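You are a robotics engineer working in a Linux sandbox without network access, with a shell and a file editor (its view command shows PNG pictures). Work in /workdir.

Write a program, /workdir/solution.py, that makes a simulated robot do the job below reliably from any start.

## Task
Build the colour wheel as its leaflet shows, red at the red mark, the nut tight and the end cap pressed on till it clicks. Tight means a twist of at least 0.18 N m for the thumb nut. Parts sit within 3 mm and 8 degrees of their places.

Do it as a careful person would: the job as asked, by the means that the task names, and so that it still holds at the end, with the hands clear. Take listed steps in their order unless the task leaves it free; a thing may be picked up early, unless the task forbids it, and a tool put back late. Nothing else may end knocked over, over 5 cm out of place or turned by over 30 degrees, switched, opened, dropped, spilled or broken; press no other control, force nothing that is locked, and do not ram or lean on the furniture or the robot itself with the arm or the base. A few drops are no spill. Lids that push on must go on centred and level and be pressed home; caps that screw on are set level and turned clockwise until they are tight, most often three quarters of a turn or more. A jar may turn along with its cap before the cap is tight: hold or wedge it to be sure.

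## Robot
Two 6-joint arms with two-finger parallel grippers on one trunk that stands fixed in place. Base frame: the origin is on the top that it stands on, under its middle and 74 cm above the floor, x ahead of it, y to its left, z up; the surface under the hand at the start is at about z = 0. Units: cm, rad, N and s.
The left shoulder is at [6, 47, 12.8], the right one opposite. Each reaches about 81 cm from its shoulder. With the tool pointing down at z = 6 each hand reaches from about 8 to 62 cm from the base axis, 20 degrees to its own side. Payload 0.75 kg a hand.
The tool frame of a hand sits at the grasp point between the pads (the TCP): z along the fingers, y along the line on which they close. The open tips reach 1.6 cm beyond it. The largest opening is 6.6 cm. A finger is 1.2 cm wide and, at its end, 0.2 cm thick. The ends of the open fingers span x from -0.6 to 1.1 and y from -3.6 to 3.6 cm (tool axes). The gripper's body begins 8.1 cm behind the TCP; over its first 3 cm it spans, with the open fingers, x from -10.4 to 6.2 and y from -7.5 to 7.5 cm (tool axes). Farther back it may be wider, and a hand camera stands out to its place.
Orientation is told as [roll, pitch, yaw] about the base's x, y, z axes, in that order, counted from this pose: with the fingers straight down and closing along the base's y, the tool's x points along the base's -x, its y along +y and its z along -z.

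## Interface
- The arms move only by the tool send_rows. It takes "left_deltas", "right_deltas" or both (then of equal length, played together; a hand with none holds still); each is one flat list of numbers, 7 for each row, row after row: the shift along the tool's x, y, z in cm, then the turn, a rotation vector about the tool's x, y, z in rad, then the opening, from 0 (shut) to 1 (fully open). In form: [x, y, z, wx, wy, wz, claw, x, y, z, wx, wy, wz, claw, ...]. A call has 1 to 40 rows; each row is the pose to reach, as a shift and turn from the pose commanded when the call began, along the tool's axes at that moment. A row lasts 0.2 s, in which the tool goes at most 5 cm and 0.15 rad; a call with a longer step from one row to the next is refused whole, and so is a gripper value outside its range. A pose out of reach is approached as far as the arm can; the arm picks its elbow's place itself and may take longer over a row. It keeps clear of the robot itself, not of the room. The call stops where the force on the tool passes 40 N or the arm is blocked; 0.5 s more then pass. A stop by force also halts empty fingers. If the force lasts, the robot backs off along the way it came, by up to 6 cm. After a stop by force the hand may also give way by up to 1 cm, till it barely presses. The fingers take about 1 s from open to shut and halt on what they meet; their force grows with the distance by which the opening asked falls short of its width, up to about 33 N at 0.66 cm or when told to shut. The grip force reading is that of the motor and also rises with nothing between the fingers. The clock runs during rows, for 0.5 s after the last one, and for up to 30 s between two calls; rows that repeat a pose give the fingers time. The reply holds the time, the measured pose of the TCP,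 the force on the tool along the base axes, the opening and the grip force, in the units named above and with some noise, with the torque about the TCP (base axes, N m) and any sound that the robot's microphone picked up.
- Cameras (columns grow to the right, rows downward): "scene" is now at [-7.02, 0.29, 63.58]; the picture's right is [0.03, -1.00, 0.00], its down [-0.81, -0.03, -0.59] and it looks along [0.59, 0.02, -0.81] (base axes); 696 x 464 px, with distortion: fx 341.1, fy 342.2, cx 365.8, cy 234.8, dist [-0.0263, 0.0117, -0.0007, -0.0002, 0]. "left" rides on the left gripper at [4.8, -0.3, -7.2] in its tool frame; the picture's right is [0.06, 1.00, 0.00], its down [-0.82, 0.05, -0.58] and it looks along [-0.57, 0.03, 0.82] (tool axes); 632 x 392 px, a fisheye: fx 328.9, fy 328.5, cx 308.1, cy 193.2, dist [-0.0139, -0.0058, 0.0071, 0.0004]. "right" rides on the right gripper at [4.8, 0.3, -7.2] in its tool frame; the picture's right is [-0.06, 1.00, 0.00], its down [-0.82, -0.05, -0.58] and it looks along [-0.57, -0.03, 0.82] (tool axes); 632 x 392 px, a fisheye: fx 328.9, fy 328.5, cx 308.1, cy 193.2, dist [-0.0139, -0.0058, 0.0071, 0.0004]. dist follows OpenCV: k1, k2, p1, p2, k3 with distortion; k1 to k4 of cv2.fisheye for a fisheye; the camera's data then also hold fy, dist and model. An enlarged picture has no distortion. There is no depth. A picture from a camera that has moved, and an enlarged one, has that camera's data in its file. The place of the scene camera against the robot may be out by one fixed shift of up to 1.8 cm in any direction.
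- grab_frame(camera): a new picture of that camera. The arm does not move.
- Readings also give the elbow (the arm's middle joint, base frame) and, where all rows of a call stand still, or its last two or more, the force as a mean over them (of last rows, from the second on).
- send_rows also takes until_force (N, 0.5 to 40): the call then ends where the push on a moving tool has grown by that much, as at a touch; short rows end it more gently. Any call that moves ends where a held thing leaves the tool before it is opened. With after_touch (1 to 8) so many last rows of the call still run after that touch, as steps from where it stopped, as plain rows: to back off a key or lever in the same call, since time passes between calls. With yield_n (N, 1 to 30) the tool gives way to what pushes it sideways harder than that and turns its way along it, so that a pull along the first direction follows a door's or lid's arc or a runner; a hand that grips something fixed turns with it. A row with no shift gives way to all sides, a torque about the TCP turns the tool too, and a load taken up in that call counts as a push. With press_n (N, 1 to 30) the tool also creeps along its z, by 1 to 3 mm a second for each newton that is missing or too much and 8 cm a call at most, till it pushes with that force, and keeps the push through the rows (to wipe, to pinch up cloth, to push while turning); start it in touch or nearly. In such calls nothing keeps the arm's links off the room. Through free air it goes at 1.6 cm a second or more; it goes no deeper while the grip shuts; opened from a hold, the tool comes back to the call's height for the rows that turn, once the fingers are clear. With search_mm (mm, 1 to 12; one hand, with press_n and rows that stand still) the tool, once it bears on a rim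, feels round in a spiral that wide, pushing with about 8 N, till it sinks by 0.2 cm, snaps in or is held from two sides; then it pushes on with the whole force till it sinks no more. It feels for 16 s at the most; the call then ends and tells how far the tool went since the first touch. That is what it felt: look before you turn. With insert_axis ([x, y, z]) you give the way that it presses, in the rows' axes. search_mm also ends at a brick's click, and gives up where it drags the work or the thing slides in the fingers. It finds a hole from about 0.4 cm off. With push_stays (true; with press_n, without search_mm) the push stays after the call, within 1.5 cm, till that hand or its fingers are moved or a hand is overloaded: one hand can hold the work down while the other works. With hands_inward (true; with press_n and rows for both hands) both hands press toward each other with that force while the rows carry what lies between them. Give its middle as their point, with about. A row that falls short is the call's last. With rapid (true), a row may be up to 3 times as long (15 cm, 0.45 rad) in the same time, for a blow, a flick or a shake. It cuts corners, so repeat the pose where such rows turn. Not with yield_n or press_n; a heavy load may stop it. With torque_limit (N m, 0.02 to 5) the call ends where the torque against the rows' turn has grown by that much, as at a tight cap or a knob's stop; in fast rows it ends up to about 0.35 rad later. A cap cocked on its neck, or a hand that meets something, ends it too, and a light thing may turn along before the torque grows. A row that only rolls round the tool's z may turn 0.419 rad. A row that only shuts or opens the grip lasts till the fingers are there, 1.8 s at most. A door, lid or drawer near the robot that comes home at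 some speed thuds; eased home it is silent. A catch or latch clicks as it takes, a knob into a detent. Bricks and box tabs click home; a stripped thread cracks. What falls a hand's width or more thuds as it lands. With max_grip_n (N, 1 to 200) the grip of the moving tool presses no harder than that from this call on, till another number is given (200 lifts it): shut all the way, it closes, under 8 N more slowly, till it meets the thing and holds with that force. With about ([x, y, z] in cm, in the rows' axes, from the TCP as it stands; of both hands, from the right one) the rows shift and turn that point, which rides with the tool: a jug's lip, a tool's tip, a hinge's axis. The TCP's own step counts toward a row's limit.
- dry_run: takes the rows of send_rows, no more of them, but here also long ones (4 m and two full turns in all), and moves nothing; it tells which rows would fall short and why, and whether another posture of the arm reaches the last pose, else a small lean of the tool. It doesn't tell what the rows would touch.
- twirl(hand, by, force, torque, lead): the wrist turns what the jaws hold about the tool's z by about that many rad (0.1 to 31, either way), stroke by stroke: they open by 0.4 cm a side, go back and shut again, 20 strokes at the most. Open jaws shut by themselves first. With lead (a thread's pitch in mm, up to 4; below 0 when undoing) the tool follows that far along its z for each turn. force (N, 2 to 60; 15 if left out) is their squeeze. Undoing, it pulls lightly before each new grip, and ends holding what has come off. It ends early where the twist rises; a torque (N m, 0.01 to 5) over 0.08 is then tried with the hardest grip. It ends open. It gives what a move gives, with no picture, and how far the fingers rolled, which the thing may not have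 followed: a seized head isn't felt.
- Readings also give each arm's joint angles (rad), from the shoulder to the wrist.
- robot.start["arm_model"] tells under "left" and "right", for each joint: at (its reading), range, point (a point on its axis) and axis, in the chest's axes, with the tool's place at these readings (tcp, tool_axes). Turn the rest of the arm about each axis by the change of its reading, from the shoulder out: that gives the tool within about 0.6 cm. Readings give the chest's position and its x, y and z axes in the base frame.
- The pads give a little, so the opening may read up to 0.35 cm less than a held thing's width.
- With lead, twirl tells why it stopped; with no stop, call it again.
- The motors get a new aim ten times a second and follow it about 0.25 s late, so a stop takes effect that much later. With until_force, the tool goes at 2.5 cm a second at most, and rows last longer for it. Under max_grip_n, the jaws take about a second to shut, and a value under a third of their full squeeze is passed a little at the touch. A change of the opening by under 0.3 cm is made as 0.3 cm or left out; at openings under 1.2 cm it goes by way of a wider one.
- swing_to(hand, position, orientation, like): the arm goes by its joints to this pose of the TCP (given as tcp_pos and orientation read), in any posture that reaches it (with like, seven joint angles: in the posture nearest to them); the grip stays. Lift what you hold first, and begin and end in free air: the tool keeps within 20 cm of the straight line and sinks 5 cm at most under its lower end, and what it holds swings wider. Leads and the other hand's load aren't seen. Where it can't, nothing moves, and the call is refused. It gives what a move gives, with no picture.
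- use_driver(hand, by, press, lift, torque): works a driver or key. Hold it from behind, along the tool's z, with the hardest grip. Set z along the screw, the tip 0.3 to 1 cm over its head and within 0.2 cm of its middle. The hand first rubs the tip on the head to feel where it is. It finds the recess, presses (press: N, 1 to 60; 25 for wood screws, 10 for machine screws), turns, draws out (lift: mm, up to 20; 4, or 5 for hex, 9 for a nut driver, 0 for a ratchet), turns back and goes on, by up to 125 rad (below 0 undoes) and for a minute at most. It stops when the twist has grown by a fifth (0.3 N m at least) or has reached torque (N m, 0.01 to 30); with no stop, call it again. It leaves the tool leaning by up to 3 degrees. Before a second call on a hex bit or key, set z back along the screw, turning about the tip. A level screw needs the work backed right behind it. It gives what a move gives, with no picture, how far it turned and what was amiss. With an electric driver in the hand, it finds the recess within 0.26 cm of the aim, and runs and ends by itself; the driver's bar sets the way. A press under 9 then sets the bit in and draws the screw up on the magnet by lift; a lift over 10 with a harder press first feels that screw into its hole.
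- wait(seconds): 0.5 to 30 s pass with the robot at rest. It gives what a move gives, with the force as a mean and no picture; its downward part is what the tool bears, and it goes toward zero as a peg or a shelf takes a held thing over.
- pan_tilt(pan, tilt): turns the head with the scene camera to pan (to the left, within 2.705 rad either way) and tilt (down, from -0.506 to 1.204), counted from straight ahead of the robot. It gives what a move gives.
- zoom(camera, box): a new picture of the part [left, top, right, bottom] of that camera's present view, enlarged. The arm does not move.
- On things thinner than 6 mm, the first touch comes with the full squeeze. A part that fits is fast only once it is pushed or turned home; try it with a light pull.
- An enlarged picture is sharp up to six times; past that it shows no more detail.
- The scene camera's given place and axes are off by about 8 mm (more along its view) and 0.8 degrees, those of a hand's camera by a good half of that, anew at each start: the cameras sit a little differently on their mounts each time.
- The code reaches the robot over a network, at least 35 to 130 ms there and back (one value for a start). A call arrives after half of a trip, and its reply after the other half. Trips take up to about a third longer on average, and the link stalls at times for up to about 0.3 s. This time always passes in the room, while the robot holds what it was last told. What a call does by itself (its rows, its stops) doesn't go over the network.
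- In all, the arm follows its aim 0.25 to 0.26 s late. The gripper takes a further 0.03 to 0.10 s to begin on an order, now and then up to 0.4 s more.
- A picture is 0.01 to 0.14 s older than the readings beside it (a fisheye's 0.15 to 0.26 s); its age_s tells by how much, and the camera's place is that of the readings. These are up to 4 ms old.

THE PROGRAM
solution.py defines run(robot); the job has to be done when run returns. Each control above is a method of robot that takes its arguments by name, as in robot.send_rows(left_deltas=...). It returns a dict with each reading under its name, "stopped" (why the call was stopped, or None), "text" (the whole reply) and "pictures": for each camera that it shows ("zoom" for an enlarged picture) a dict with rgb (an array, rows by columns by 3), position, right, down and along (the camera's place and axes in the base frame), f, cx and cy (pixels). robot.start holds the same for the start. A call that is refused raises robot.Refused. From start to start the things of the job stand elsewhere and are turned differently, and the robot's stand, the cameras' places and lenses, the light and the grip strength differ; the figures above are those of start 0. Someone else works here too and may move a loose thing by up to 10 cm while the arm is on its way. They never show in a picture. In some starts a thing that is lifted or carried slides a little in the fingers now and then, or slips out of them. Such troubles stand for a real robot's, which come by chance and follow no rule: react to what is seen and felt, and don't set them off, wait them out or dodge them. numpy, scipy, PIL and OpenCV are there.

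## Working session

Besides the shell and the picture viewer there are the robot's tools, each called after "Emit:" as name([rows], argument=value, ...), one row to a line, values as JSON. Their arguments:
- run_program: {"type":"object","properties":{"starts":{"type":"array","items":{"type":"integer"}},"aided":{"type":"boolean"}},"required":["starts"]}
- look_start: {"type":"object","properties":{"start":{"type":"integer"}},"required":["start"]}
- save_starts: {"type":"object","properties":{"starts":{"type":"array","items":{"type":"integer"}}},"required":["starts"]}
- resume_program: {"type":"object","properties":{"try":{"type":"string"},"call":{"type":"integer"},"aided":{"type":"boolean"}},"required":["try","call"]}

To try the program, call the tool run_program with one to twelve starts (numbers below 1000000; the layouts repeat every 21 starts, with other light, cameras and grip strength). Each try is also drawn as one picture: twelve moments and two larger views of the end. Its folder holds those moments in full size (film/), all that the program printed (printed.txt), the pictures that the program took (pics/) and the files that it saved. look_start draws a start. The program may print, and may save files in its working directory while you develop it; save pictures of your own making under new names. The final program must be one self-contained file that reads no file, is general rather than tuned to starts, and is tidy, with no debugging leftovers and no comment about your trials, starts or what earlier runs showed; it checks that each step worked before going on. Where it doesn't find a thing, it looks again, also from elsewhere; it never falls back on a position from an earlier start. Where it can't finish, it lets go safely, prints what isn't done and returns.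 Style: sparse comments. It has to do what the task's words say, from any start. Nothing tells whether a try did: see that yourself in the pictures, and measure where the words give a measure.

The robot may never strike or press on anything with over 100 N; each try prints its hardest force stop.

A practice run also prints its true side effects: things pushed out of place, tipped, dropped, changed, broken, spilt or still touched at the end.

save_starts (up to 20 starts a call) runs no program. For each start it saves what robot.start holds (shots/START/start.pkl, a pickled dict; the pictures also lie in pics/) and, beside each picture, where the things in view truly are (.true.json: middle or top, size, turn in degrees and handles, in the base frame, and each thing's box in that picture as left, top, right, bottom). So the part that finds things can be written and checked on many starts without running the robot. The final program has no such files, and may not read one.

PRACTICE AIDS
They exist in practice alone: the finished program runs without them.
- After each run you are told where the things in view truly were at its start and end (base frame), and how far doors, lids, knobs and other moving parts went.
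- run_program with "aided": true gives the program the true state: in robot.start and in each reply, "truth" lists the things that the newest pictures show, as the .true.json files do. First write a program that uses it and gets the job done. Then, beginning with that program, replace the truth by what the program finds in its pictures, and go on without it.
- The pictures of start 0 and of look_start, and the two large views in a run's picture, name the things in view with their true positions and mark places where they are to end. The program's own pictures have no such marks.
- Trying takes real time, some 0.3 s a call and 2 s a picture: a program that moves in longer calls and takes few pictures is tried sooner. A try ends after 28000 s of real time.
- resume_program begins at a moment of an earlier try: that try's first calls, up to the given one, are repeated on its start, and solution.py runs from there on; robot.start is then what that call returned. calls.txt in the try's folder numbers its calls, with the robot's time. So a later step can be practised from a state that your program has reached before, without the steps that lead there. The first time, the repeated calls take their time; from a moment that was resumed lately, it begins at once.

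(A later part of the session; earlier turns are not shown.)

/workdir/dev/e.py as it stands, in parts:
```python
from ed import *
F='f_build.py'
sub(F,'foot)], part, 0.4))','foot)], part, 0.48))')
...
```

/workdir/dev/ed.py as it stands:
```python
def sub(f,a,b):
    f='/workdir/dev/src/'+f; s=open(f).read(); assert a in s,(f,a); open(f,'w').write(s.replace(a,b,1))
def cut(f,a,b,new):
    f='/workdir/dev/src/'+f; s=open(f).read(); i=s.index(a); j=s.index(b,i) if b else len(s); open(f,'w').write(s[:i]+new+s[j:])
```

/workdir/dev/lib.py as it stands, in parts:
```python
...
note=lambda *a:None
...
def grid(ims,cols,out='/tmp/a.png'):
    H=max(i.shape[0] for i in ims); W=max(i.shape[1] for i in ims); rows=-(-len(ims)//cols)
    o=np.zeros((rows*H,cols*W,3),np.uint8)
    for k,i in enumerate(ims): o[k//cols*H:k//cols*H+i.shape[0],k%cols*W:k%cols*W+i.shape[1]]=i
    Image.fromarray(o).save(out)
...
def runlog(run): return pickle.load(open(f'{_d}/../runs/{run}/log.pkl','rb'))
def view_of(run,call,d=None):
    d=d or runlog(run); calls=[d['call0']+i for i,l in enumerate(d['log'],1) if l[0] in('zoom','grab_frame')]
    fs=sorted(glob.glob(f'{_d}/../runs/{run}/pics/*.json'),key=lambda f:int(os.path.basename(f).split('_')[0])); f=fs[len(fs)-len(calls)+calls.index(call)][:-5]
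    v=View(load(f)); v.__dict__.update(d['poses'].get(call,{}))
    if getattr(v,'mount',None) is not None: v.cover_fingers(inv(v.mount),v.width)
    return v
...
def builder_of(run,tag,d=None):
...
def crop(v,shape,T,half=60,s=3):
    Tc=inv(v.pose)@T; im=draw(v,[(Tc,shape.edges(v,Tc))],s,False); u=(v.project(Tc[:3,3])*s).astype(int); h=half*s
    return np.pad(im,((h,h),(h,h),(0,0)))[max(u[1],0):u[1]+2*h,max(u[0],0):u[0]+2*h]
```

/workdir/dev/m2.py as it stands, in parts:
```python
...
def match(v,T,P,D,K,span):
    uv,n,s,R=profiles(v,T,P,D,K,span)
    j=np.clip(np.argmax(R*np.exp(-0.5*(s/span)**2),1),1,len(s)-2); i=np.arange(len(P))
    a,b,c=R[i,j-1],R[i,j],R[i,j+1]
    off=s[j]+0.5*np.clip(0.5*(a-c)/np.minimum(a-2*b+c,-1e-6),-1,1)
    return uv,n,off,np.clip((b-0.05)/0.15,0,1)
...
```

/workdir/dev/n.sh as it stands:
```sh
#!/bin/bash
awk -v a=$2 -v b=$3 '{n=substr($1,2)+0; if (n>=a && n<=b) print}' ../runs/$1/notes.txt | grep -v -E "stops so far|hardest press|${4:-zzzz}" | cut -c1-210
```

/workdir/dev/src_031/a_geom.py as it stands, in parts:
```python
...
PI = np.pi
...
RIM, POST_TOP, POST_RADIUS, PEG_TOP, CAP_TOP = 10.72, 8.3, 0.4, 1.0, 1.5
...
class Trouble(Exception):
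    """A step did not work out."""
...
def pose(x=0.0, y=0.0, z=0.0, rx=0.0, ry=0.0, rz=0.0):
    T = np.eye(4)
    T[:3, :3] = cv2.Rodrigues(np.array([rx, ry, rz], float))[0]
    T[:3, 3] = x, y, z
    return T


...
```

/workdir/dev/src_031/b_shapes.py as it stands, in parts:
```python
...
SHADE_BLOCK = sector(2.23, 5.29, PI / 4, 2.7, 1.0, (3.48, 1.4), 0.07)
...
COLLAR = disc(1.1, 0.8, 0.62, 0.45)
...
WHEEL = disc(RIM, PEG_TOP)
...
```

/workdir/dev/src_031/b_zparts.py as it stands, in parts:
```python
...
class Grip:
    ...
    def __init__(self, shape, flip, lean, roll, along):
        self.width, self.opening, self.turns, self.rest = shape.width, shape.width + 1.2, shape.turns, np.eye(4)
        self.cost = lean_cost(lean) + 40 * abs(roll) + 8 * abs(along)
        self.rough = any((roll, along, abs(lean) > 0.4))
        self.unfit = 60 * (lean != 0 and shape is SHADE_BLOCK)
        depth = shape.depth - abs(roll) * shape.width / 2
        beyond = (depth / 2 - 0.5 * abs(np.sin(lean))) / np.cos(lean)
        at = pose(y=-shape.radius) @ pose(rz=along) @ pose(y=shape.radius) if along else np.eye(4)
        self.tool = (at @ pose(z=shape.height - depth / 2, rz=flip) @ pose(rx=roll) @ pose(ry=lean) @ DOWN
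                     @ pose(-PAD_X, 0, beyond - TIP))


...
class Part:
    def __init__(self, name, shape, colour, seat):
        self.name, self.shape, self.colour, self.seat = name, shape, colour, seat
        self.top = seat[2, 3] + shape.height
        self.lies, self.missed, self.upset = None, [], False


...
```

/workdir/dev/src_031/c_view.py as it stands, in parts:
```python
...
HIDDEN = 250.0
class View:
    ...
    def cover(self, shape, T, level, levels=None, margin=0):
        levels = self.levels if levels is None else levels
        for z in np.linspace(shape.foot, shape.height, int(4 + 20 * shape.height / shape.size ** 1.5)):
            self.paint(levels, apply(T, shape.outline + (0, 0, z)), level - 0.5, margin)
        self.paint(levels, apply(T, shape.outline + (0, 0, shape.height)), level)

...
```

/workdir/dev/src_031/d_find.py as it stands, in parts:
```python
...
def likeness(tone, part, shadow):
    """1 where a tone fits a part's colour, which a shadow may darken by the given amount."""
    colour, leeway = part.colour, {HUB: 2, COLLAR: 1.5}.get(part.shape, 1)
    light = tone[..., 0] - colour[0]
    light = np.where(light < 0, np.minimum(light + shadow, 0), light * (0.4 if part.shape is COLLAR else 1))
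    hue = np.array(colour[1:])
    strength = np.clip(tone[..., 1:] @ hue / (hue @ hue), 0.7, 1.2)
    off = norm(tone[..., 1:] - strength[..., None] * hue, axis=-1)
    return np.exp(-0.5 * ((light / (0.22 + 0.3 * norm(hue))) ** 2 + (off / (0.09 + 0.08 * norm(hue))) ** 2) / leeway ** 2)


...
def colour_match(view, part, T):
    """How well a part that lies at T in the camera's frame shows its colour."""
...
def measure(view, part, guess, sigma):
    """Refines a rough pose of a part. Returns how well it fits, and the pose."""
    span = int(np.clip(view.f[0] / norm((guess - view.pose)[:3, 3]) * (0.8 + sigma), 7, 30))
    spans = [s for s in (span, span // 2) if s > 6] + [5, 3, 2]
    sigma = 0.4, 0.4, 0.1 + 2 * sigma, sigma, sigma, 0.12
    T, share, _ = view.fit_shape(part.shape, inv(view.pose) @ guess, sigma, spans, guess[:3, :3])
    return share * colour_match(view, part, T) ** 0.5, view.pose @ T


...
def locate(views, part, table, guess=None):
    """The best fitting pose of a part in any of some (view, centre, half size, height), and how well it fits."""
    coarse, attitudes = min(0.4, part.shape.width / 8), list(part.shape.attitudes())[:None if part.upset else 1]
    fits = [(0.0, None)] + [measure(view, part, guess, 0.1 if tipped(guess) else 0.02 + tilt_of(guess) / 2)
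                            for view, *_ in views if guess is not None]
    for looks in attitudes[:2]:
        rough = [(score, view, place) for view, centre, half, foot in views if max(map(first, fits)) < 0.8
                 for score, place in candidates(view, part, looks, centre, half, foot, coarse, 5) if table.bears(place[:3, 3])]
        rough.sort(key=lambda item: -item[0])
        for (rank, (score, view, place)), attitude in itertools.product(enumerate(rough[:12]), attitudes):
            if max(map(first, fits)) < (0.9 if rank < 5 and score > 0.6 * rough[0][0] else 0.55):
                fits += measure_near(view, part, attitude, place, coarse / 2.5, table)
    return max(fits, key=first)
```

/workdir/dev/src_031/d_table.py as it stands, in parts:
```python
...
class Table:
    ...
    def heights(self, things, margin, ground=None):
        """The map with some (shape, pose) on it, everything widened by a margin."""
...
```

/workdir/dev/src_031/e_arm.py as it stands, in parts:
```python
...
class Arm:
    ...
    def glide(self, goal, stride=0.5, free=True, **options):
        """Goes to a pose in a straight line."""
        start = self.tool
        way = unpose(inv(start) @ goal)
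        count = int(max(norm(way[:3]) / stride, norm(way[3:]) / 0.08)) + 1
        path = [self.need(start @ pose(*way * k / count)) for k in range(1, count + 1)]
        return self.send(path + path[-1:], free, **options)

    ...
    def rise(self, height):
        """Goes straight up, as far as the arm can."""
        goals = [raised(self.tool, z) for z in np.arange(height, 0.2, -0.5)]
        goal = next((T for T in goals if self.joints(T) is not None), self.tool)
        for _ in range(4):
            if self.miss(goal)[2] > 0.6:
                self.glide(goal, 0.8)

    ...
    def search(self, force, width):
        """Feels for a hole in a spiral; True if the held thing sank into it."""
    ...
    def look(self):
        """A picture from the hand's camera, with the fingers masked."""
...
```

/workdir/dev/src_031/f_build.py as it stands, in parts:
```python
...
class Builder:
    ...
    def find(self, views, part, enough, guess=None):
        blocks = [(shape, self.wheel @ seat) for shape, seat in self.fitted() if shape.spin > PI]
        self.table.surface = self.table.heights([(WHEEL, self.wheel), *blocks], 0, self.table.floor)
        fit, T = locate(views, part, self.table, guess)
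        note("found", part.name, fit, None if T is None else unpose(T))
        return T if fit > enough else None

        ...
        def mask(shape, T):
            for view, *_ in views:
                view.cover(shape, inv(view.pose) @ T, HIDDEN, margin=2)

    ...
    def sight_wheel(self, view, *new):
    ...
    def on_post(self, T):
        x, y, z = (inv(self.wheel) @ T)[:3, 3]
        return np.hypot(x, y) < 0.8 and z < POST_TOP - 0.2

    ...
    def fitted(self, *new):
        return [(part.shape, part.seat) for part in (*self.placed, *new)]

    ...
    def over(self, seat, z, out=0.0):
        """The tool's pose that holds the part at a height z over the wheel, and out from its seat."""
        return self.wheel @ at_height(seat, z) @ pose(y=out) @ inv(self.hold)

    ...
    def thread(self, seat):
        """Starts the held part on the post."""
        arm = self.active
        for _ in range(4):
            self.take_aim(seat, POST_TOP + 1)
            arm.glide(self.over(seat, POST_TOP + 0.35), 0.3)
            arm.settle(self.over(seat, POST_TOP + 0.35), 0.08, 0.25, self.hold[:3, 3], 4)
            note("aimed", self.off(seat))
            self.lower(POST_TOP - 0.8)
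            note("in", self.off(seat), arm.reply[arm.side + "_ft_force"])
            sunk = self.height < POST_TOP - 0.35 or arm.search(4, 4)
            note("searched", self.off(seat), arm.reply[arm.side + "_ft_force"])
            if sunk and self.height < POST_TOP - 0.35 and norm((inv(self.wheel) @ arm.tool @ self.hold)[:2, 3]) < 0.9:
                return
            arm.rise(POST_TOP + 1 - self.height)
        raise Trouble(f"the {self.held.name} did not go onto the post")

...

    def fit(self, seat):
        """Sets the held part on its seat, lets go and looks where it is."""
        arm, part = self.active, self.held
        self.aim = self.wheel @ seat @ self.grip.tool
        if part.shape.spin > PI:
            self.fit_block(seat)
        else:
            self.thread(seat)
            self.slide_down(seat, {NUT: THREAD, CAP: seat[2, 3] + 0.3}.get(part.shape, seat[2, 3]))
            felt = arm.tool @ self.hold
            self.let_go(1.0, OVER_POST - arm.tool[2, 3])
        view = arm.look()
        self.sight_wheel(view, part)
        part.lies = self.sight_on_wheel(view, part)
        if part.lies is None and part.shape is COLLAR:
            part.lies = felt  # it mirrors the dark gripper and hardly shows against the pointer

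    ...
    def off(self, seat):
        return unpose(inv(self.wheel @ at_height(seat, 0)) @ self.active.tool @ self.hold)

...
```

View /workdir/runs/031_start37/film.png

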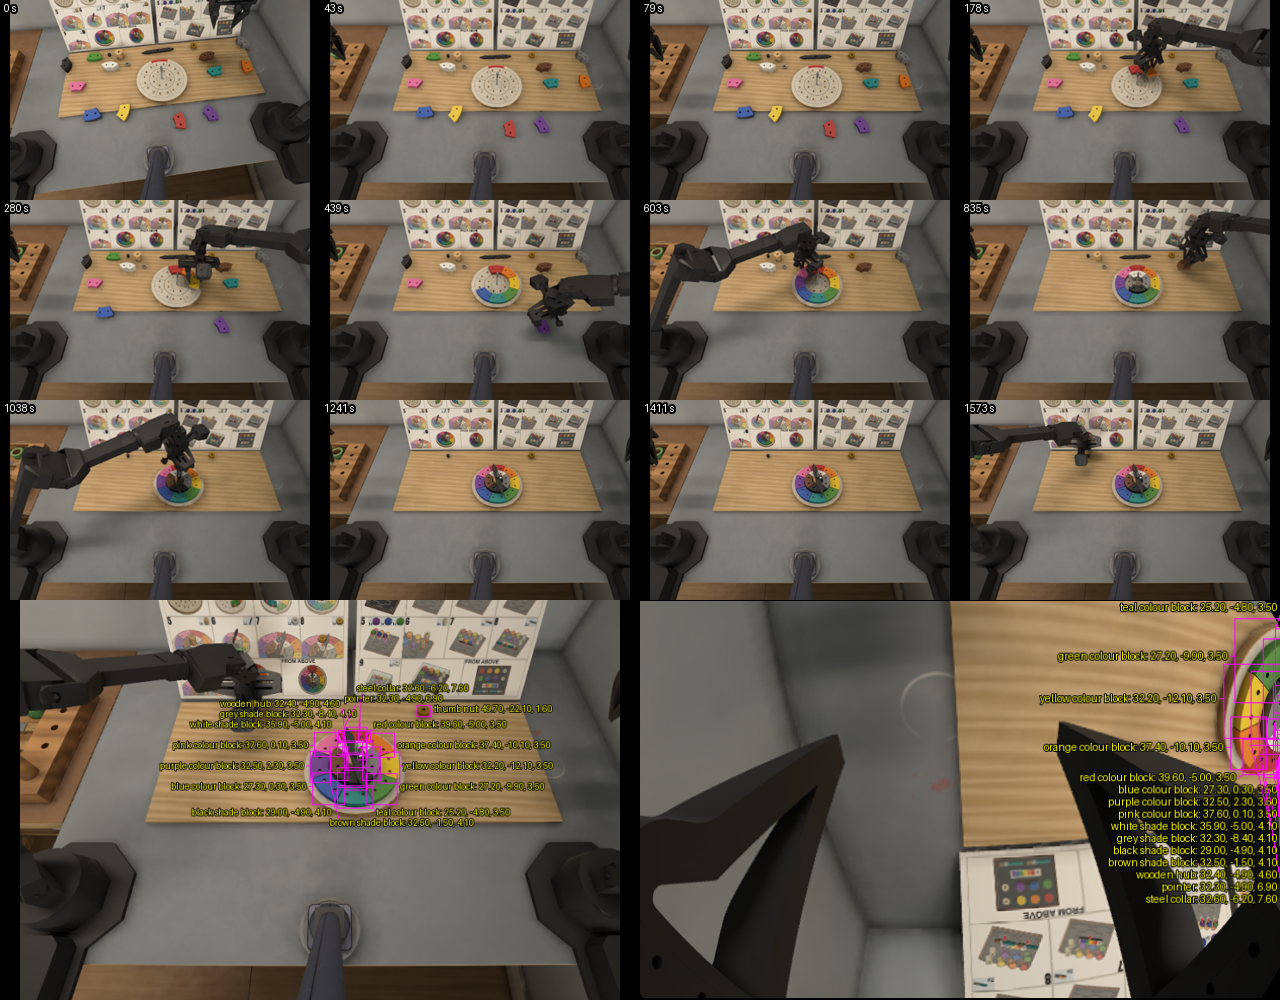

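```bash
cd /workdir/dev; ./n.sh 031_start37 478 590 "way"; cat v.py
```

```text
#479 wheel [ 0.03 -0.33 -0.06  0.12 -0.04 -0.94] 0.84 347
#479 on wheel brown block [ 0.04  0.06 -0.06  0.79  0.01 -0.39] 0.92 0.97
#479 CHECKPOINT 11
#482 plan hub 6.99 left [  0.06   0.     4.53   0.   -11.46   0.  ] [ 15.61  17.81  -1.81  -0.15  -0.14 -29.96] [  0.   0.  -0.  -0.   0. -60.] fit 34.18
#485 found hub 0.96 [ 15.62  17.86  -1.86   0.01   0.04 -30.84]
#487 close [ 15.6   17.86  -1.88   0.06   0.08 -30.31] 0.95 1.0
#488   miss [ 0.23 -0.15  0.04] [ 0.21 -0.62  0.1 ]
#489   miss [0.1  0.01 0.05] [ 0.14 -0.05  0.09]
#491 at grip [ 0.02  0.1   0.04 -0.02  0.06 -0.08] 3.1
#492 width 3.28 20.0
#496 hold [ 0.09 -0.    0.04 -0.02  0.04 -0.06] 1.0 85
#496 wheel [ 0.07 -0.29 -0.03  0.07  0.02 -1.  ] 0.82 232
#497   miss [-0.13  0.13  0.05] [ 0.17  0.24 -0.34]
#498   miss [ 0.08 -0.36  0.15] [-0.04 -0.74  0.34]
#499   miss [-0.1  -0.02  0.06] [-0.03  0.12  0.17]
#500   miss [ 0.   -0.03 -0.17] [-0.22  0.06  0.07]
#500 aimed [-0.03  0.01  8.82 -0.23 -0.06  0.02]
#501 in [ 0.24  0.01  8.18 -0.3  -1.14 -0.14] [8.1, -14.7, 5.3]
#502 TEXT the left tool went since the first touch: [-0.07, 0.12, -6.76]
#503 STOP stopped in row 3 (left hand): the force on the tool changed by as much as was asked; the commanded pose now lies on the row's line, as far along as the tool got
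#503 searched [ 0.16  0.01  1.45 -0.3  -1.66 -0.3 ] [-4.4, 9.2, -2.1]
#506 hold [-0.22 -0.01  0.03 -0.09  3.67  0.12] 1.0 85
#506 wheel [ 0.12 -0.35 -0.03  0.05  0.02 -1.02] 0.86 248
#507   miss [-0.05  0.08 -0.01] [ 0.1   0.27 -0.27]
#508   miss [0.26 0.02 0.08] [-0.29 -0.25 -0.25]
#509   miss [-0.13 -0.09 -0.01] [ 0.68  0.06 -0.01]
#510   miss [ 0.06  0.   -0.04] [0.33 0.05 0.  ]
#510 aimed [-0.03 -0.05  8.69  0.32 -0.05  0.09]
#511 in [ 0.26 -0.12  8.2   0.25 -0.85  0.05] [6.6, -11.3, 6.7]
#512 STOP stopped in row 2 (left hand): it sank and bears again, or is held from two sides; the commanded pose is now the measured one
#512 TEXT the left tool went since the first touch: [-0.05, 0.41, -6.61]
#512 searched [ 0.18 -0.09  1.63 -1.19 -4.37  0.06] [1.2, -2.4, -0.1]
#513 slid [ 0.49  0.02  0.95  0.01 -1.13  0.14] [-9.0, 18.5, 2.8]
#514 slid [ 0.49  0.02  0.84  0.01 -1.08  0.09] [-1.1, 2.4, 7.8]
#515 slid [ 0.51  0.05  0.72  0.02 -1.08 -0.03] [-0.5, 1.8, 5.3]
#516 slid [ 0.51  0.05  0.67 -0.14 -0.96 -0.01] [-0.3, 1.2, 5.8]
#517 slid [ 0.53  0.01  0.54  0.02 -0.96 -0.08] [0.0, 1.2, 5.7]
#518 slid [ 0.54  0.02  0.54  0.01 -1.02  0.03] [6.2, -9.5, 1.2]
#519 slid [ 0.55  0.02  0.56  0.01 -1.13  0.14] [2.5, -3.8, -1.3]
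#522 wheel [ 0.37 -0.89 -0.03  0.11  0.09 -1.04] 0.92 304
#522 on wheel hub [ 0.    0.    0.05 -0.38 -0.36 -0.54] 0.89 1.0
#522 CHECKPOINT 12
#525 plan pointer 8.26 right [  0.02   0.     1.91   0.   -11.46   0.  ] [17.08  0.01 -1.91  0.58 -0.14 93.52] [ 0.   0.   3.8 -0.   0.   0. ] fit 41.63
#528 found pointer 0.92 [16.98  0.03 -1.88 -0.6   0.75 92.97]
#530 close [17.01  0.03 -1.89 -0.62  0.71 93.  ] 0.96 0.91
#531   miss [-0.22  0.02 -0.16] [-0.01  0.28 -0.01]
#532   miss [ 0.1   0.05 -0.15] [1.02 0.06 0.02]
#534 at grip [ 0.05  0.14  0.09 -0.14  0.13  0.16] -1.3
#535 width 1.76 19.6
#539 hold [-0.2   0.04 -0.08 -0.23 -0.46  0.21] 0.85 70
#539 wheel [ 0.3  -0.95 -0.05  0.01  0.07 -1.  ] 0.92 249
#540   miss [ 0.09 -0.01  0.05] [ 0.07  0.1  -0.01]
#541   miss [-0.06  0.12  0.01] [-0.22  0.5  -0.02]
#542   miss [ 0.1  -0.05  0.01] [0.2  0.1  0.27]
#543   miss [-0.02  0.01  0.01] [0.19 0.39 0.49]
#543 aimed [ 0.02 -0.01  8.64  0.09 -0.4   0.51]
#544 in [ 0.11  0.06  7.48 -0.09 -0.41  0.27] [0.5, 1.2, 2.7]
#544 searched [ 0.11  0.06  7.48 -0.09 -0.41  0.27] [0.5, 1.2, 2.7]
#545 slid [ 0.01  0.01  5.32  0.1   0.01 -0.25] [0.5, 1.0, 8.4]
#546 slid [ 0.07  0.07  5.26  1.   -0.7   0.1 ] [-5.4, -6.1, 25.6]
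#547 slid [ 0.08  0.09  5.27  1.26 -0.88 -0.08] [-8.3, -10.7, 21.3]
#548 slid [ 0.09  0.1   5.27  1.26 -0.99 -0.08] [-7.4, -10.8, 22.9]
#549 slid [ 0.09  0.12  5.27  1.26 -0.99  0.03] [-8.1, -10.5, 22.9]
#550 slid [ 0.08  0.14  5.23  1.37 -1.    0.05] [-4.7, -5.6, 23.7]
#551 slid [ 0.11  0.15  5.22  1.37 -1.11  0.05] [-5.5, -7.4, 24.8]
#554 wheel [ 0.4  -0.85 -0.04 -0.01  0.05 -1.06] 0.9 265
#554 on wheel pointer [-0.07 -0.03 -0.06  0.04  0.84  0.14] 0.83 0.77
#554 on wheel pointer [-0.08 -0.02 -0.07  0.12  0.7   0.11] 0.86 0.77
#554 CHECKPOINT 13
#557 plan collar 6.46 left [  0.02   0.     1.91   0.   -11.46   0.  ] [ 10.79  14.71  -1.8    0.02  -0.26 -44.93] [ -0.    0.    4.6   0.    0.  -60. ] fit 32.29
#560 found collar 0.89 [ 10.8   14.74  -1.82   0.03   0.11 -44.45]
#562 close [ 10.8   14.77  -1.82  -0.11   0.1  -44.93] 0.9 0.85
#563   miss [ 0.02  0.06 -0.17] [ 0.11 -0.09  0.2 ]
#565 at grip [-0.01 -0.01  0.1  -0.19  0.03 -0.06] 2.7
#566 width 2.11 19.7
#570 hold [ 0.05 -0.    0.03  0.27  0.26 -0.  ] 0.87 54
#570 wheel [ 0.46 -0.8  -0.06 -0.03  0.11 -0.98] 0.85 201
#571   miss [-0.2   0.01  0.09] [-0.32  0.21 -0.07]
#572   miss [-0.06 -0.13  0.08] [-0.5  -0.31  0.52]
#573   miss [0.05 0.09 0.06] [-0.91  0.09  0.87]
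#574   miss [ 0.14 -0.04 -0.03] [ 0.03 -0.12  0.04]
#575 aimed [ 0.05 -0.05  8.8   0.2  -0.22 -0.21]
#576 in [ 0.26 -0.04  8.21  0.28 -1.14 -0.23] [6.9, -14.2, 5.0]
#577 STOP stopped in row 2 (left hand): it sank and bears again, or is held from two sides; the commanded pose is now the measured one
#577 TEXT the left tool went since the first touch: [0.03, 0.01, -0.72]
#577 searched [ 0.31 -0.03  7.49  0.36 -2.63 -0.37] [2.3, -3.4, 2.9]
#578 slid [ 1.07 -0.08  7.22 -0.17 -3.54  0.05] [-4.1, 8.5, 5.3]
#579 slid [ 0.36 -0.11  4.95  0.12 -1.14 -0.26] [4.0, -10.0, 9.0]
#580 slid [ 0.24 -0.16  4.89 -0.39 -0.85  0.17] [6.2, -14.9, 10.6]
#581 slid [ 0.19 -0.19  4.88 -0.22 -0.96 -0.09] [4.3, -10.8, 10.8]
#582 slid [ 0.14 -0.19  4.84 -0.2  -0.5  -0.47] [-1.2, -1.5, 6.2]
#583 slid [ 0.13 -0.2   4.83 -0.21 -0.56 -0.19] [1.5, -4.6, 10.5]
#584 slid [ 0.12 -0.2   4.83 -0.2  -0.56 -0.31] [2.9, -6.7, 11.3]
#588 wheel [ 0.75 -1.08 -0.08 -0.03  0.11 -0.89] 0.19 55
#588 wheel [ 0.24 -0.17 -0.04  0.07  0.13 -1.1 ] 0.8 242
#588 on wheel collar [-0.24  0.18 -0.2  -0.78 -0.54  0.02] 0.4 0.3
import sys; sys.path.insert(0,'/workdir/dev')
from lib import *
ims=[]
for a in sys.argv[1:]:
    run,calls=a.split(':'); d=runlog(run)
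    for c in calls.split(','):
        v=view_of(run,int(c),d); items=[]
        for call,name,r,args,sh in d['views']:
            if call==int(c) and sh: items.append((r[0],globals()[sh].edges(v,r[0])))
        ims.append(draw(v,items[-1:],1))
grid(ims,min(len(ims),2 if len(ims)<5 else 3))
```

```bash
cd /workdir/dev; cat > st2.py <<'P'
import re,glob,sys,numpy as np
for f in sorted(glob.glob('../runs/02[456]*/notes.txt')+glob.glob('../runs/03[1-9]*/notes.txt')) if len(sys.argv)<2 else [a+'/notes.txt' for a in sys.argv[1:]]:
    cur=None; out=[]
    for l in open(f):
        m=re.match(r'#(\d+) plan (\D+) [\d.]+ (\w+) \[([^]]*)\].* (\w+) [\d.-]+$',l)
        if m:
            cur=None
            if m[2] in('hub','pointer','collar','thumb nut','end cap') and m[5]=='fit':
                g=np.array(m[4].split(),float); cur=dict(n=m[2][:3],arm=m[3][0],lean=g[4],ins=[],s=0,z=None,last=None); out.append(cur)
            continue
        if cur is None: continue
        m=re.match(r'#\d+ (aimed|in|searched|slid) \[([^]]*)\]',l)
        if m:
            v=np.array(m[2].split(),float)
            if m[1]=='aimed': a=v
            if m[1]=='in': cur['ins'].append(f'{v[0]-a[0]:+.2f}'+('' if v[2]<7.95 else '*'))
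            if m[1]=='slid': cur['z']=v[2]-dict(hub=0,poi=3.8,col=4.6,thu=6.2,end=7.6)[cur['n']]; cur['last']=np.hypot(*v[:2])
    print(f[8:-10],' | '.join(f"{c['n']} {c['arm']}{c['lean']:.0f} {','.join(c['ins'])} z{c['z'] if c['z'] is None else round(c['z'],1)}"+(f" d{c['last']:.1f}" if (c['last'] or 0)>0.3 else '') for c in out))
P
python st2.py; python v.py 031_start37:570,588,594,675
```

```text
024_start17 hub l-11 +0.01 z0.0 | poi r0 -0.14 z-0.1 | col r0 +0.06 z-0.0 | thu r0 +0.08* zNone | end l-11 -0.16 z-0.0
024_start2 hub l-11 -0.02 z-0.0 | poi r0 -0.06 z0.0 | col r0 +0.04 z0.0 | thu r0 -0.05 z-0.0 | end l-11 +0.03* zNone
024_start6 hub l-11 +0.05* z-0.2 | poi r-11 +0.10 z-0.0 | col r0 +0.00 z-0.1 | thu r0 +0.02 z-0.0 | end l-11 -0.04 zNone
024_start9 hub l0 +0.00* z-0.1 d0.4 | poi l20 -0.09 z-0.1 | col r0 -0.01 z0.0 | thu r0 -0.03*,+0.02 z0.0 | end l0 +0.01 zNone
025_start10 hub l-11 +0.31* z0.0 d0.3 | poi r-11 +0.00 z-0.0 | col r0 +0.07 z-0.0 | thu r0 -0.07 z-0.0 | end l-11 +0.33* zNone
025_start11 hub l-20 +0.30* z-0.3 | poi r-11 -0.04* zNone | col r-11 -0.05 z0.1 | thu r0 +0.00 z-0.0 | end l-11 +0.10* zNone
025_start12 hub l-11 +0.29*,-0.03 z0.0 | poi r-11 -0.03 z-0.1 | col r0 -0.01 z-0.0 | thu r0 +0.07 z-0.0 | end l-11 -0.05 zNone
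025_start15 hub l-11 +0.12 z0.1 | poi r-11 -0.01 z-0.0 | col r0  zNone | col r0 +0.09 z0.0 | thu r0 +0.09 z0.0 | end l-11  zNone | end l-11 -0.03 z-0.0
025_start23 hub l-11 +0.21* z-0.0 | poi r0 +0.16 z1.5 | col r0 +0.06 z-0.1 | thu r0 +0.02 z-0.0 | end l-11 -0.02 z-0.1
026_start13 hub l0 -0.01 z0.0 | poi l0 -0.07* z1.6 d0.3 | col r0 -0.02 z0.0 | col l-20  zNone | col l-20  zNone | col l-20  zNone | col l-20  zNone | col l-20  zNone | col l-20  zNone | col r20  zNone | col r-20  zNone | col r20  zNone
026_start14 hub l-11 +0.06*,-0.03 z0.0 | poi r-11 +0.00 z-0.0 | col r0 +0.09 z0.0 | thu r0 -0.03 z-0.1 | end l-11 +0.25* zNone
026_start16 
026_start18 hub l-11 +0.15 z0.1 | poi l11 -0.03* zNone | col r0 -0.05 z0.1 | thu r0 -0.06 z0.0 | end l-11 -0.06* zNone
026_start19 hub l-11 +0.25* z-0.2 d0.4 | poi r-11 -0.02 z-0.0 | col r0 -0.20 z0.1 | thu r0 +0.17 z1.2 | end l-11 +0.17 zNone
026_start8 hub l-11 -0.14* z0.6 d0.6 | poi r-11 +0.00 z0.0 | col r0 +0.02 z0.0 | thu r0 -0.03 z-0.0 | end l-11 +0.00* zNone
031_start22 hub r0 +0.00 z-0.0 | poi r0 +0.03 z-0.1 | col r0 +0.10 z0.0 | thu r0 -0.11 z-0.1 | end l-11 +0.07* zNone
031_start24 hub l-11 +0.27*,-0.24*,+0.04 z-0.0 | poi r-11 +0.10 z1.5 | col l-20 -0.02 z0.0 | thu r0 +0.07 z0.0 | end l-11 +0.08* zNone
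031_start28 hub l-11 +0.24*,+0.03 z0.0 | poi r11 +0.09 z-0.1 | col r0 -0.20 z0.0 | thu r0 +0.04 z-0.0 | end l-11 +0.04 zNone
031_start34 hub l0 +0.05 z-0.5 | poi l-20 -0.03 z-0.0 | col r0 -0.03* zNone | thu r0 -0.06 z-0.0 | end l0 +0.19* zNone
031_start37 hub l-11 +0.27*,+0.29* z0.6 d0.6 | poi r-11 +0.09 z1.4 | col l-11 +0.21* z0.2 | col r0  zNone
031_start40 hub l-11 -0.02 z-0.0 | poi r-11 +0.07 z1.5 | col r0 -0.02 z0.0 | thu r0 -0.06 z-0.0 | end l-11 -0.10 zNone
```

View /tmp/a.png

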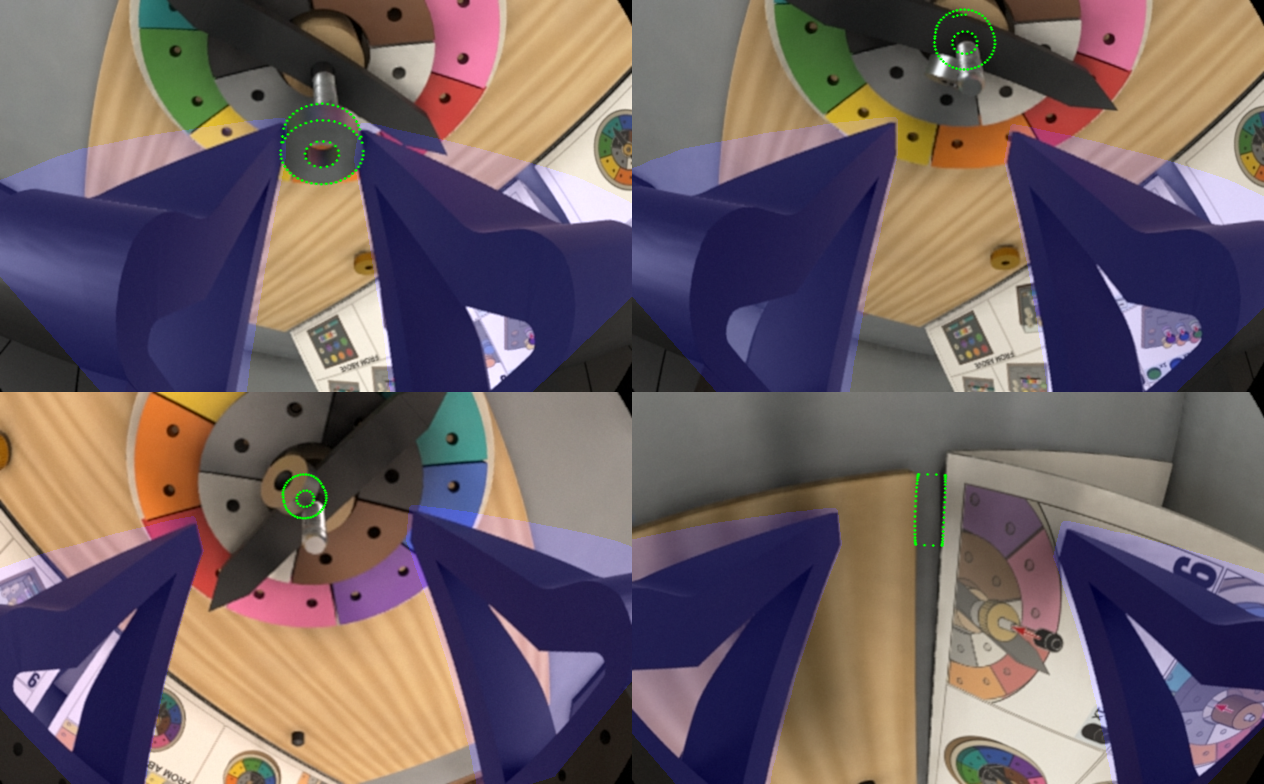

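```bash
cd /workdir/dev; export OMP_NUM_THREADS=1 OPENBLAS_NUM_THREADS=1; python - <<'P'
from lib import *
ims=[]
for run,last in (('031_start37',605),('027_start8',508),('030_start16',303)):
    d=runlog(run); r0={'027_start8':'026_start8','030_start16':'026_start16'}.get(run,run); d0=runlog(r0)
    c0=[i for i,l in enumerate(d0['log'][:d0['states']['ready']['call']],1) if l[0]=='zoom'][-6:]
    for k in (3,4,2):
        a=view_of(r0,c0[k],d0); b=view_of(run,last-5+k,d)
        print(a.image.shape,b.image.shape,a.f,b.f,a.centre,b.centre,np.median(a.image/(b.image+1e-3),(0,1)), abs(a.stated-b.stated).max())
        diff=abs(np.log(cv2.GaussianBlur(a.image,(0,0),1.5)+20)-np.log(cv2.GaussianBlur(b.image,(0,0),1.5)+20)).max(-1)
        print(np.percentile(diff,[50,75,90]))
        ims.append(cv2.resize(np.hstack([b.image,np.dstack([np.clip(diff/0.25*255,0,255)]*3)]).astype(np.uint8),None,fx=.5,fy=.5,interpolation=cv2.INTER_AREA))
grid(ims,2)
P
```

```text
(460, 696, 3) (460, 696, 3) [1052.5 1052.5] [1052.5 1052.5] [-167.9  404.2] [-167.9  404.2] [0.99  0.989 0.988] 0.0
[0.014 0.033 0.17 ]
(460, 696, 3) (460, 696, 3) [1123.3 1123.3] [1123.3 1123.3] [319.2 414.9] [319.2 414.9] [1. 1. 1.] 0.0
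[0.03  0.282 0.921]
(460, 696, 3) (460, 696, 3) [831.4 831.4] [831.4 831.4] [802.1  73.3] [802.1  73.3] [1. 1. 1.] 0.0
[0.011 0.022 0.045]
(460, 696, 3) (460, 696, 3) [1063.9 1063.9] [1063.9 1063.9] [-191.8  404.6] [-191.8  404.6] [0.821 0.82  0.818] 0.0
[0.166 0.258 0.596]
(460, 696, 3) (460, 696, 3) [1125.9 1125.9] [1125.9 1125.9] [299.7 422.6] [299.7 422.6] [0.861 0.849 0.844] 0.0
[0.166 0.383 0.79 ]
(460, 696, 3) (460, 696, 3) [821.2 821.2] [821.2 821.2] [778.3  86. ] [778.3  86. ] [0.836 0.833 0.831] 0.0
[0.154 0.163 0.194]
(460, 696, 3) (460, 696, 3) [1089.5 1089.5] [1089.5 1089.5] [-175.5  415.5] [-175.5  415.5] [0.866 0.862 0.857] 0.0
[0.125 0.132 0.187]
(460, 696, 3) (460, 696, 3) [1155.6 1155.6] [1155.6 1155.6] [315.2 425.6] [315.2 425.6] [0.878 0.879 0.872] 0.0
[0.122 0.18  0.688]
(460, 696, 3) (460, 696, 3) [858.9 858.9] [858.9 858.9] [795.   82.3] [795.   82.3] [0.865 0.863 0.862] 0.0
[0.121 0.126 0.16 ]
```

View /tmp/a.png

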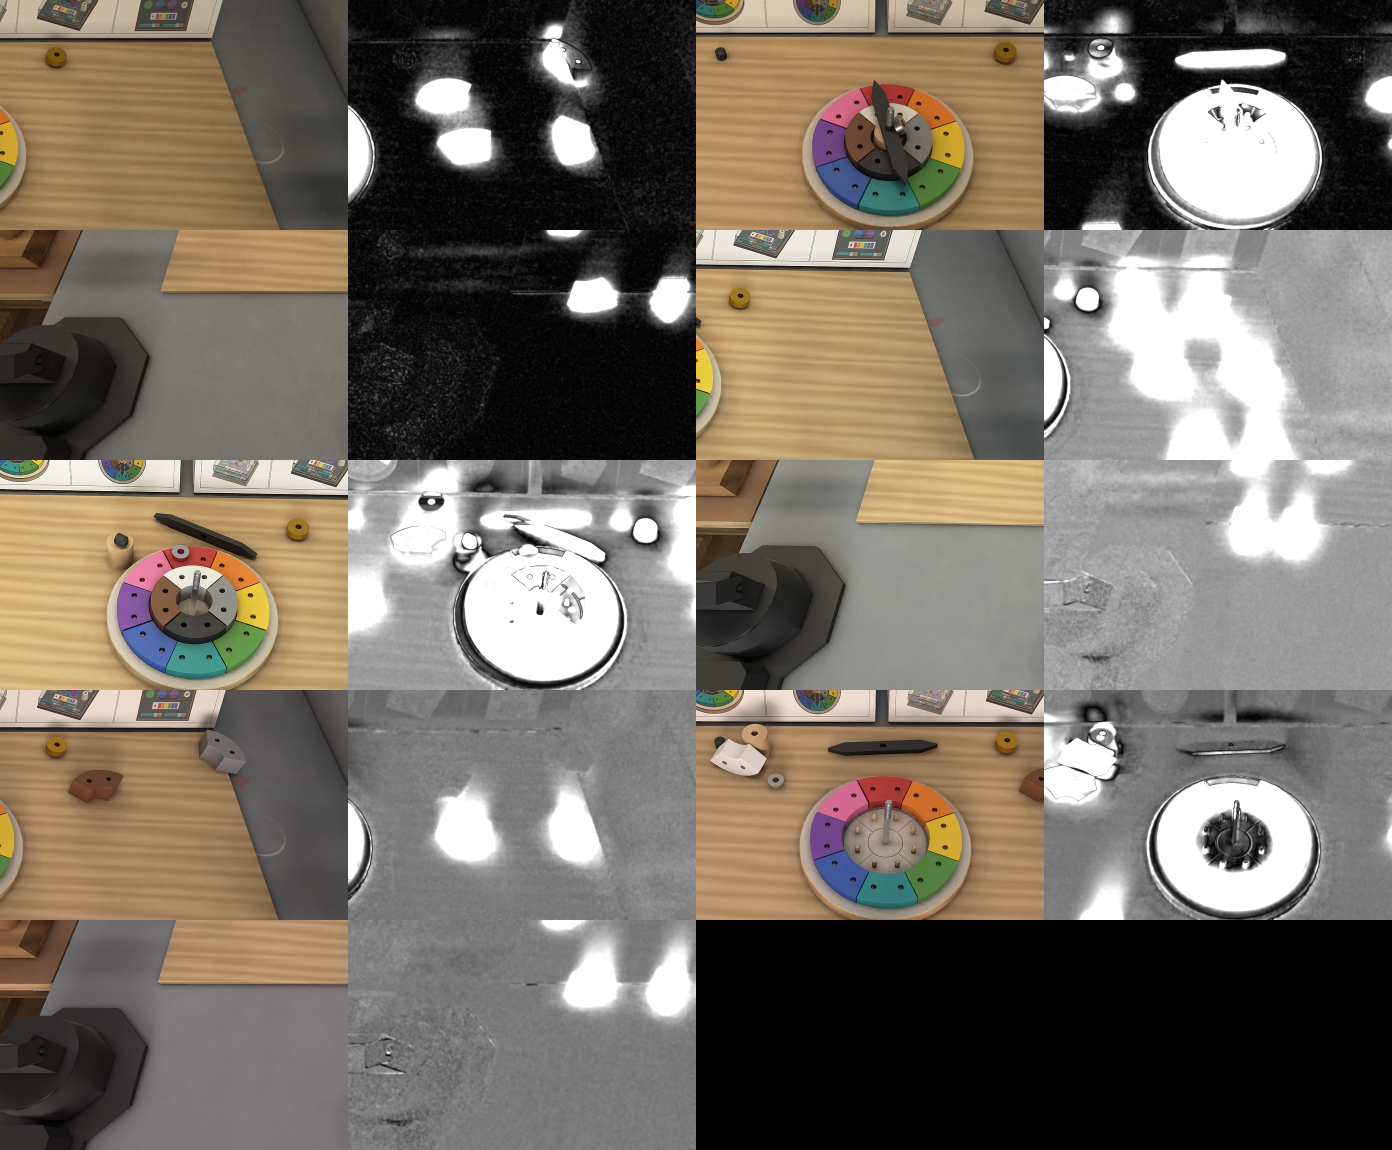

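```bash
cd /workdir/dev; export OMP_NUM_THREADS=1 OPENBLAS_NUM_THREADS=1; cat > e1.py <<'P'
from ed import *
sub('b_zparts.py','lean != 0 and shape is SHADE_BLOCK','lean != 0 and shape in (SHADE_BLOCK, COLLAR)')
sub('b_zparts.py','''        self.lies, self.missed, self.upset = None, [], False
''','''        self.lies, self.last, self.missed, self.upset = None, None, [], False

    def odds(self, T):
        """A part that was lost is seldom far from where it was last."""
        return 1.0 if self.last is None else np.interp(norm((T - self.last)[:2, 3]), (12, 24), (1, 0.6))
''')
sub('d_find.py','''    return np.exp(-0.5 * ((light / (0.22 + 0.3 * norm(hue))) ** 2 + (off / (0.09 + 0.08 * norm(hue))) ** 2) / leeway ** 2)''',
'''    like = np.exp(-0.5 * ((light / (0.22 + 0.3 * norm(hue))) ** 2 + (off / (0.09 + 0.08 * norm(hue))) ** 2) / leeway ** 2)
    return np.maximum(like, 0.4 * (part.shape is COLLAR))  # steel mirrors what is around it''')
sub('d_find.py','return share * colour_match(view, part, T) ** 0.5, view.pose @ T','return share * colour_match(view, part, T) ** 0.5 * part.odds(guess), view.pose @ T')
sub('d_find.py','rough = [(score, view, place) for view','rough = [(score * part.odds(place), view, place) for view')
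sub('f_build.py','''        blocks = [(shape, self.wheel @ seat) for shape, seat in self.fitted() if shape.spin > PI]
        self.table.surface = self.table.heights([(WHEEL, self.wheel), *blocks], 0, self.table.floor)''',
'''        built = [(shape, self.wheel @ seat) for shape, seat in self.fitted()]
        self.table.surface = self.table.heights([(WHEEL, self.wheel), *built], 0, self.table.floor)''')
cut('f_build.py','''            sunk = self.height <''','''    def fit(self, seat):''','''            if self.height > POST_TOP - 0.35:
                arm.search(4, 4)
            note("searched", self.off(seat), arm.reply[arm.side + "_ft_force"])
            if self.height < POST_TOP - 0.35 and self.threaded(self.inspect):
                return
            arm.rise(POST_TOP + 1 - self.height)
        raise Trouble(f"the {self.held.name} did not go onto the post")

    def threaded(self, mask):
        view = self.active.look()
        mask(view)
        self.sight_wheel(view)
        return self.on_post(self.active.tool @ self.hold)

    def slide_down(self, seat, z):
        arm = self.active
        self.wheel[:2, 3] = (arm.tool @ self.hold)[:2, 3]
        for _ in range(7):
            before = self.height
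            if before > z + 0.12:
                arm.glide(self.over(seat, max(before - 2.5, z - 0.25)), 0.3, free=before > z + 2.5)
                note("slid", self.off(seat), arm.reply[arm.side + "_ft_force"])
            if self.height > before - 0.05:
                break
        if not self.threaded(lambda view: view.cover(self.held.shape, inv(view.mount) @ self.hold, HIDDEN, margin=5)):
            raise Trouble(f"the {self.held.name} went down beside the post")

''')
P
python e1.py; python - <<'P'
from lib import *
import lib
lib.note=print
d=runlog('031_start37'); b=builder_of('031_start37',13,d); p=b.parts[14]; b.wheel=pose(.24,-.17,-.04,rz=np.radians(-1.1)); p.lies=None
ims=[]
for upset in (False,True):
    p.upset=upset; v=view_of('031_start37',594,d); src=pose(.48,-1.28,4.77)
    t=time.time(); T=b.find([(v,src[:2,3],(3,3),4.77)],p,.3,src); print(time.time()-t); ims.append(crop(v,p.shape,T))
    v=view_of('031_start37',604,d)
    t=time.time(); T=b.find([(v,(0,0),(12,12),1)],p,.3); print(time.time()-t); ims.append(crop(v,p.shape,T))
    v=view_of('031_start37',588,d)
    t=time.time(); T=b.find([(v,(0,0),(12,12),2)],p,.3); print(time.time()-t); ims.append(crop(v,p.shape,T))
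grid(ims,3)
P
```

```text
found collar 0.4308149695404323 [ 2.133  1.782  2.329 -0.914  0.512  0.021]
1.9812099933624268
found collar 0.5749583848180879 [ 2.973 -1.032  2.623  0.891  0.673 -0.001]
1.4871294498443604
found collar 0.4686881941955067 [ 0.689 -1.556  2.172  0.367  0.354 -0.004]
2.047208786010742
found collar 0.71930570604817 [ 0.408 -1.113  4.551  0.958  0.137 -0.   ]
9.501663446426392
found collar 0.5749583848180879 [ 2.973 -1.032  2.623  0.891  0.673 -0.001]
8.675600528717041
found collar 0.7762299871294223 [ 0.896 -1.495  3.601 -1.447  0.721 -0.709]
9.583269119262695
```

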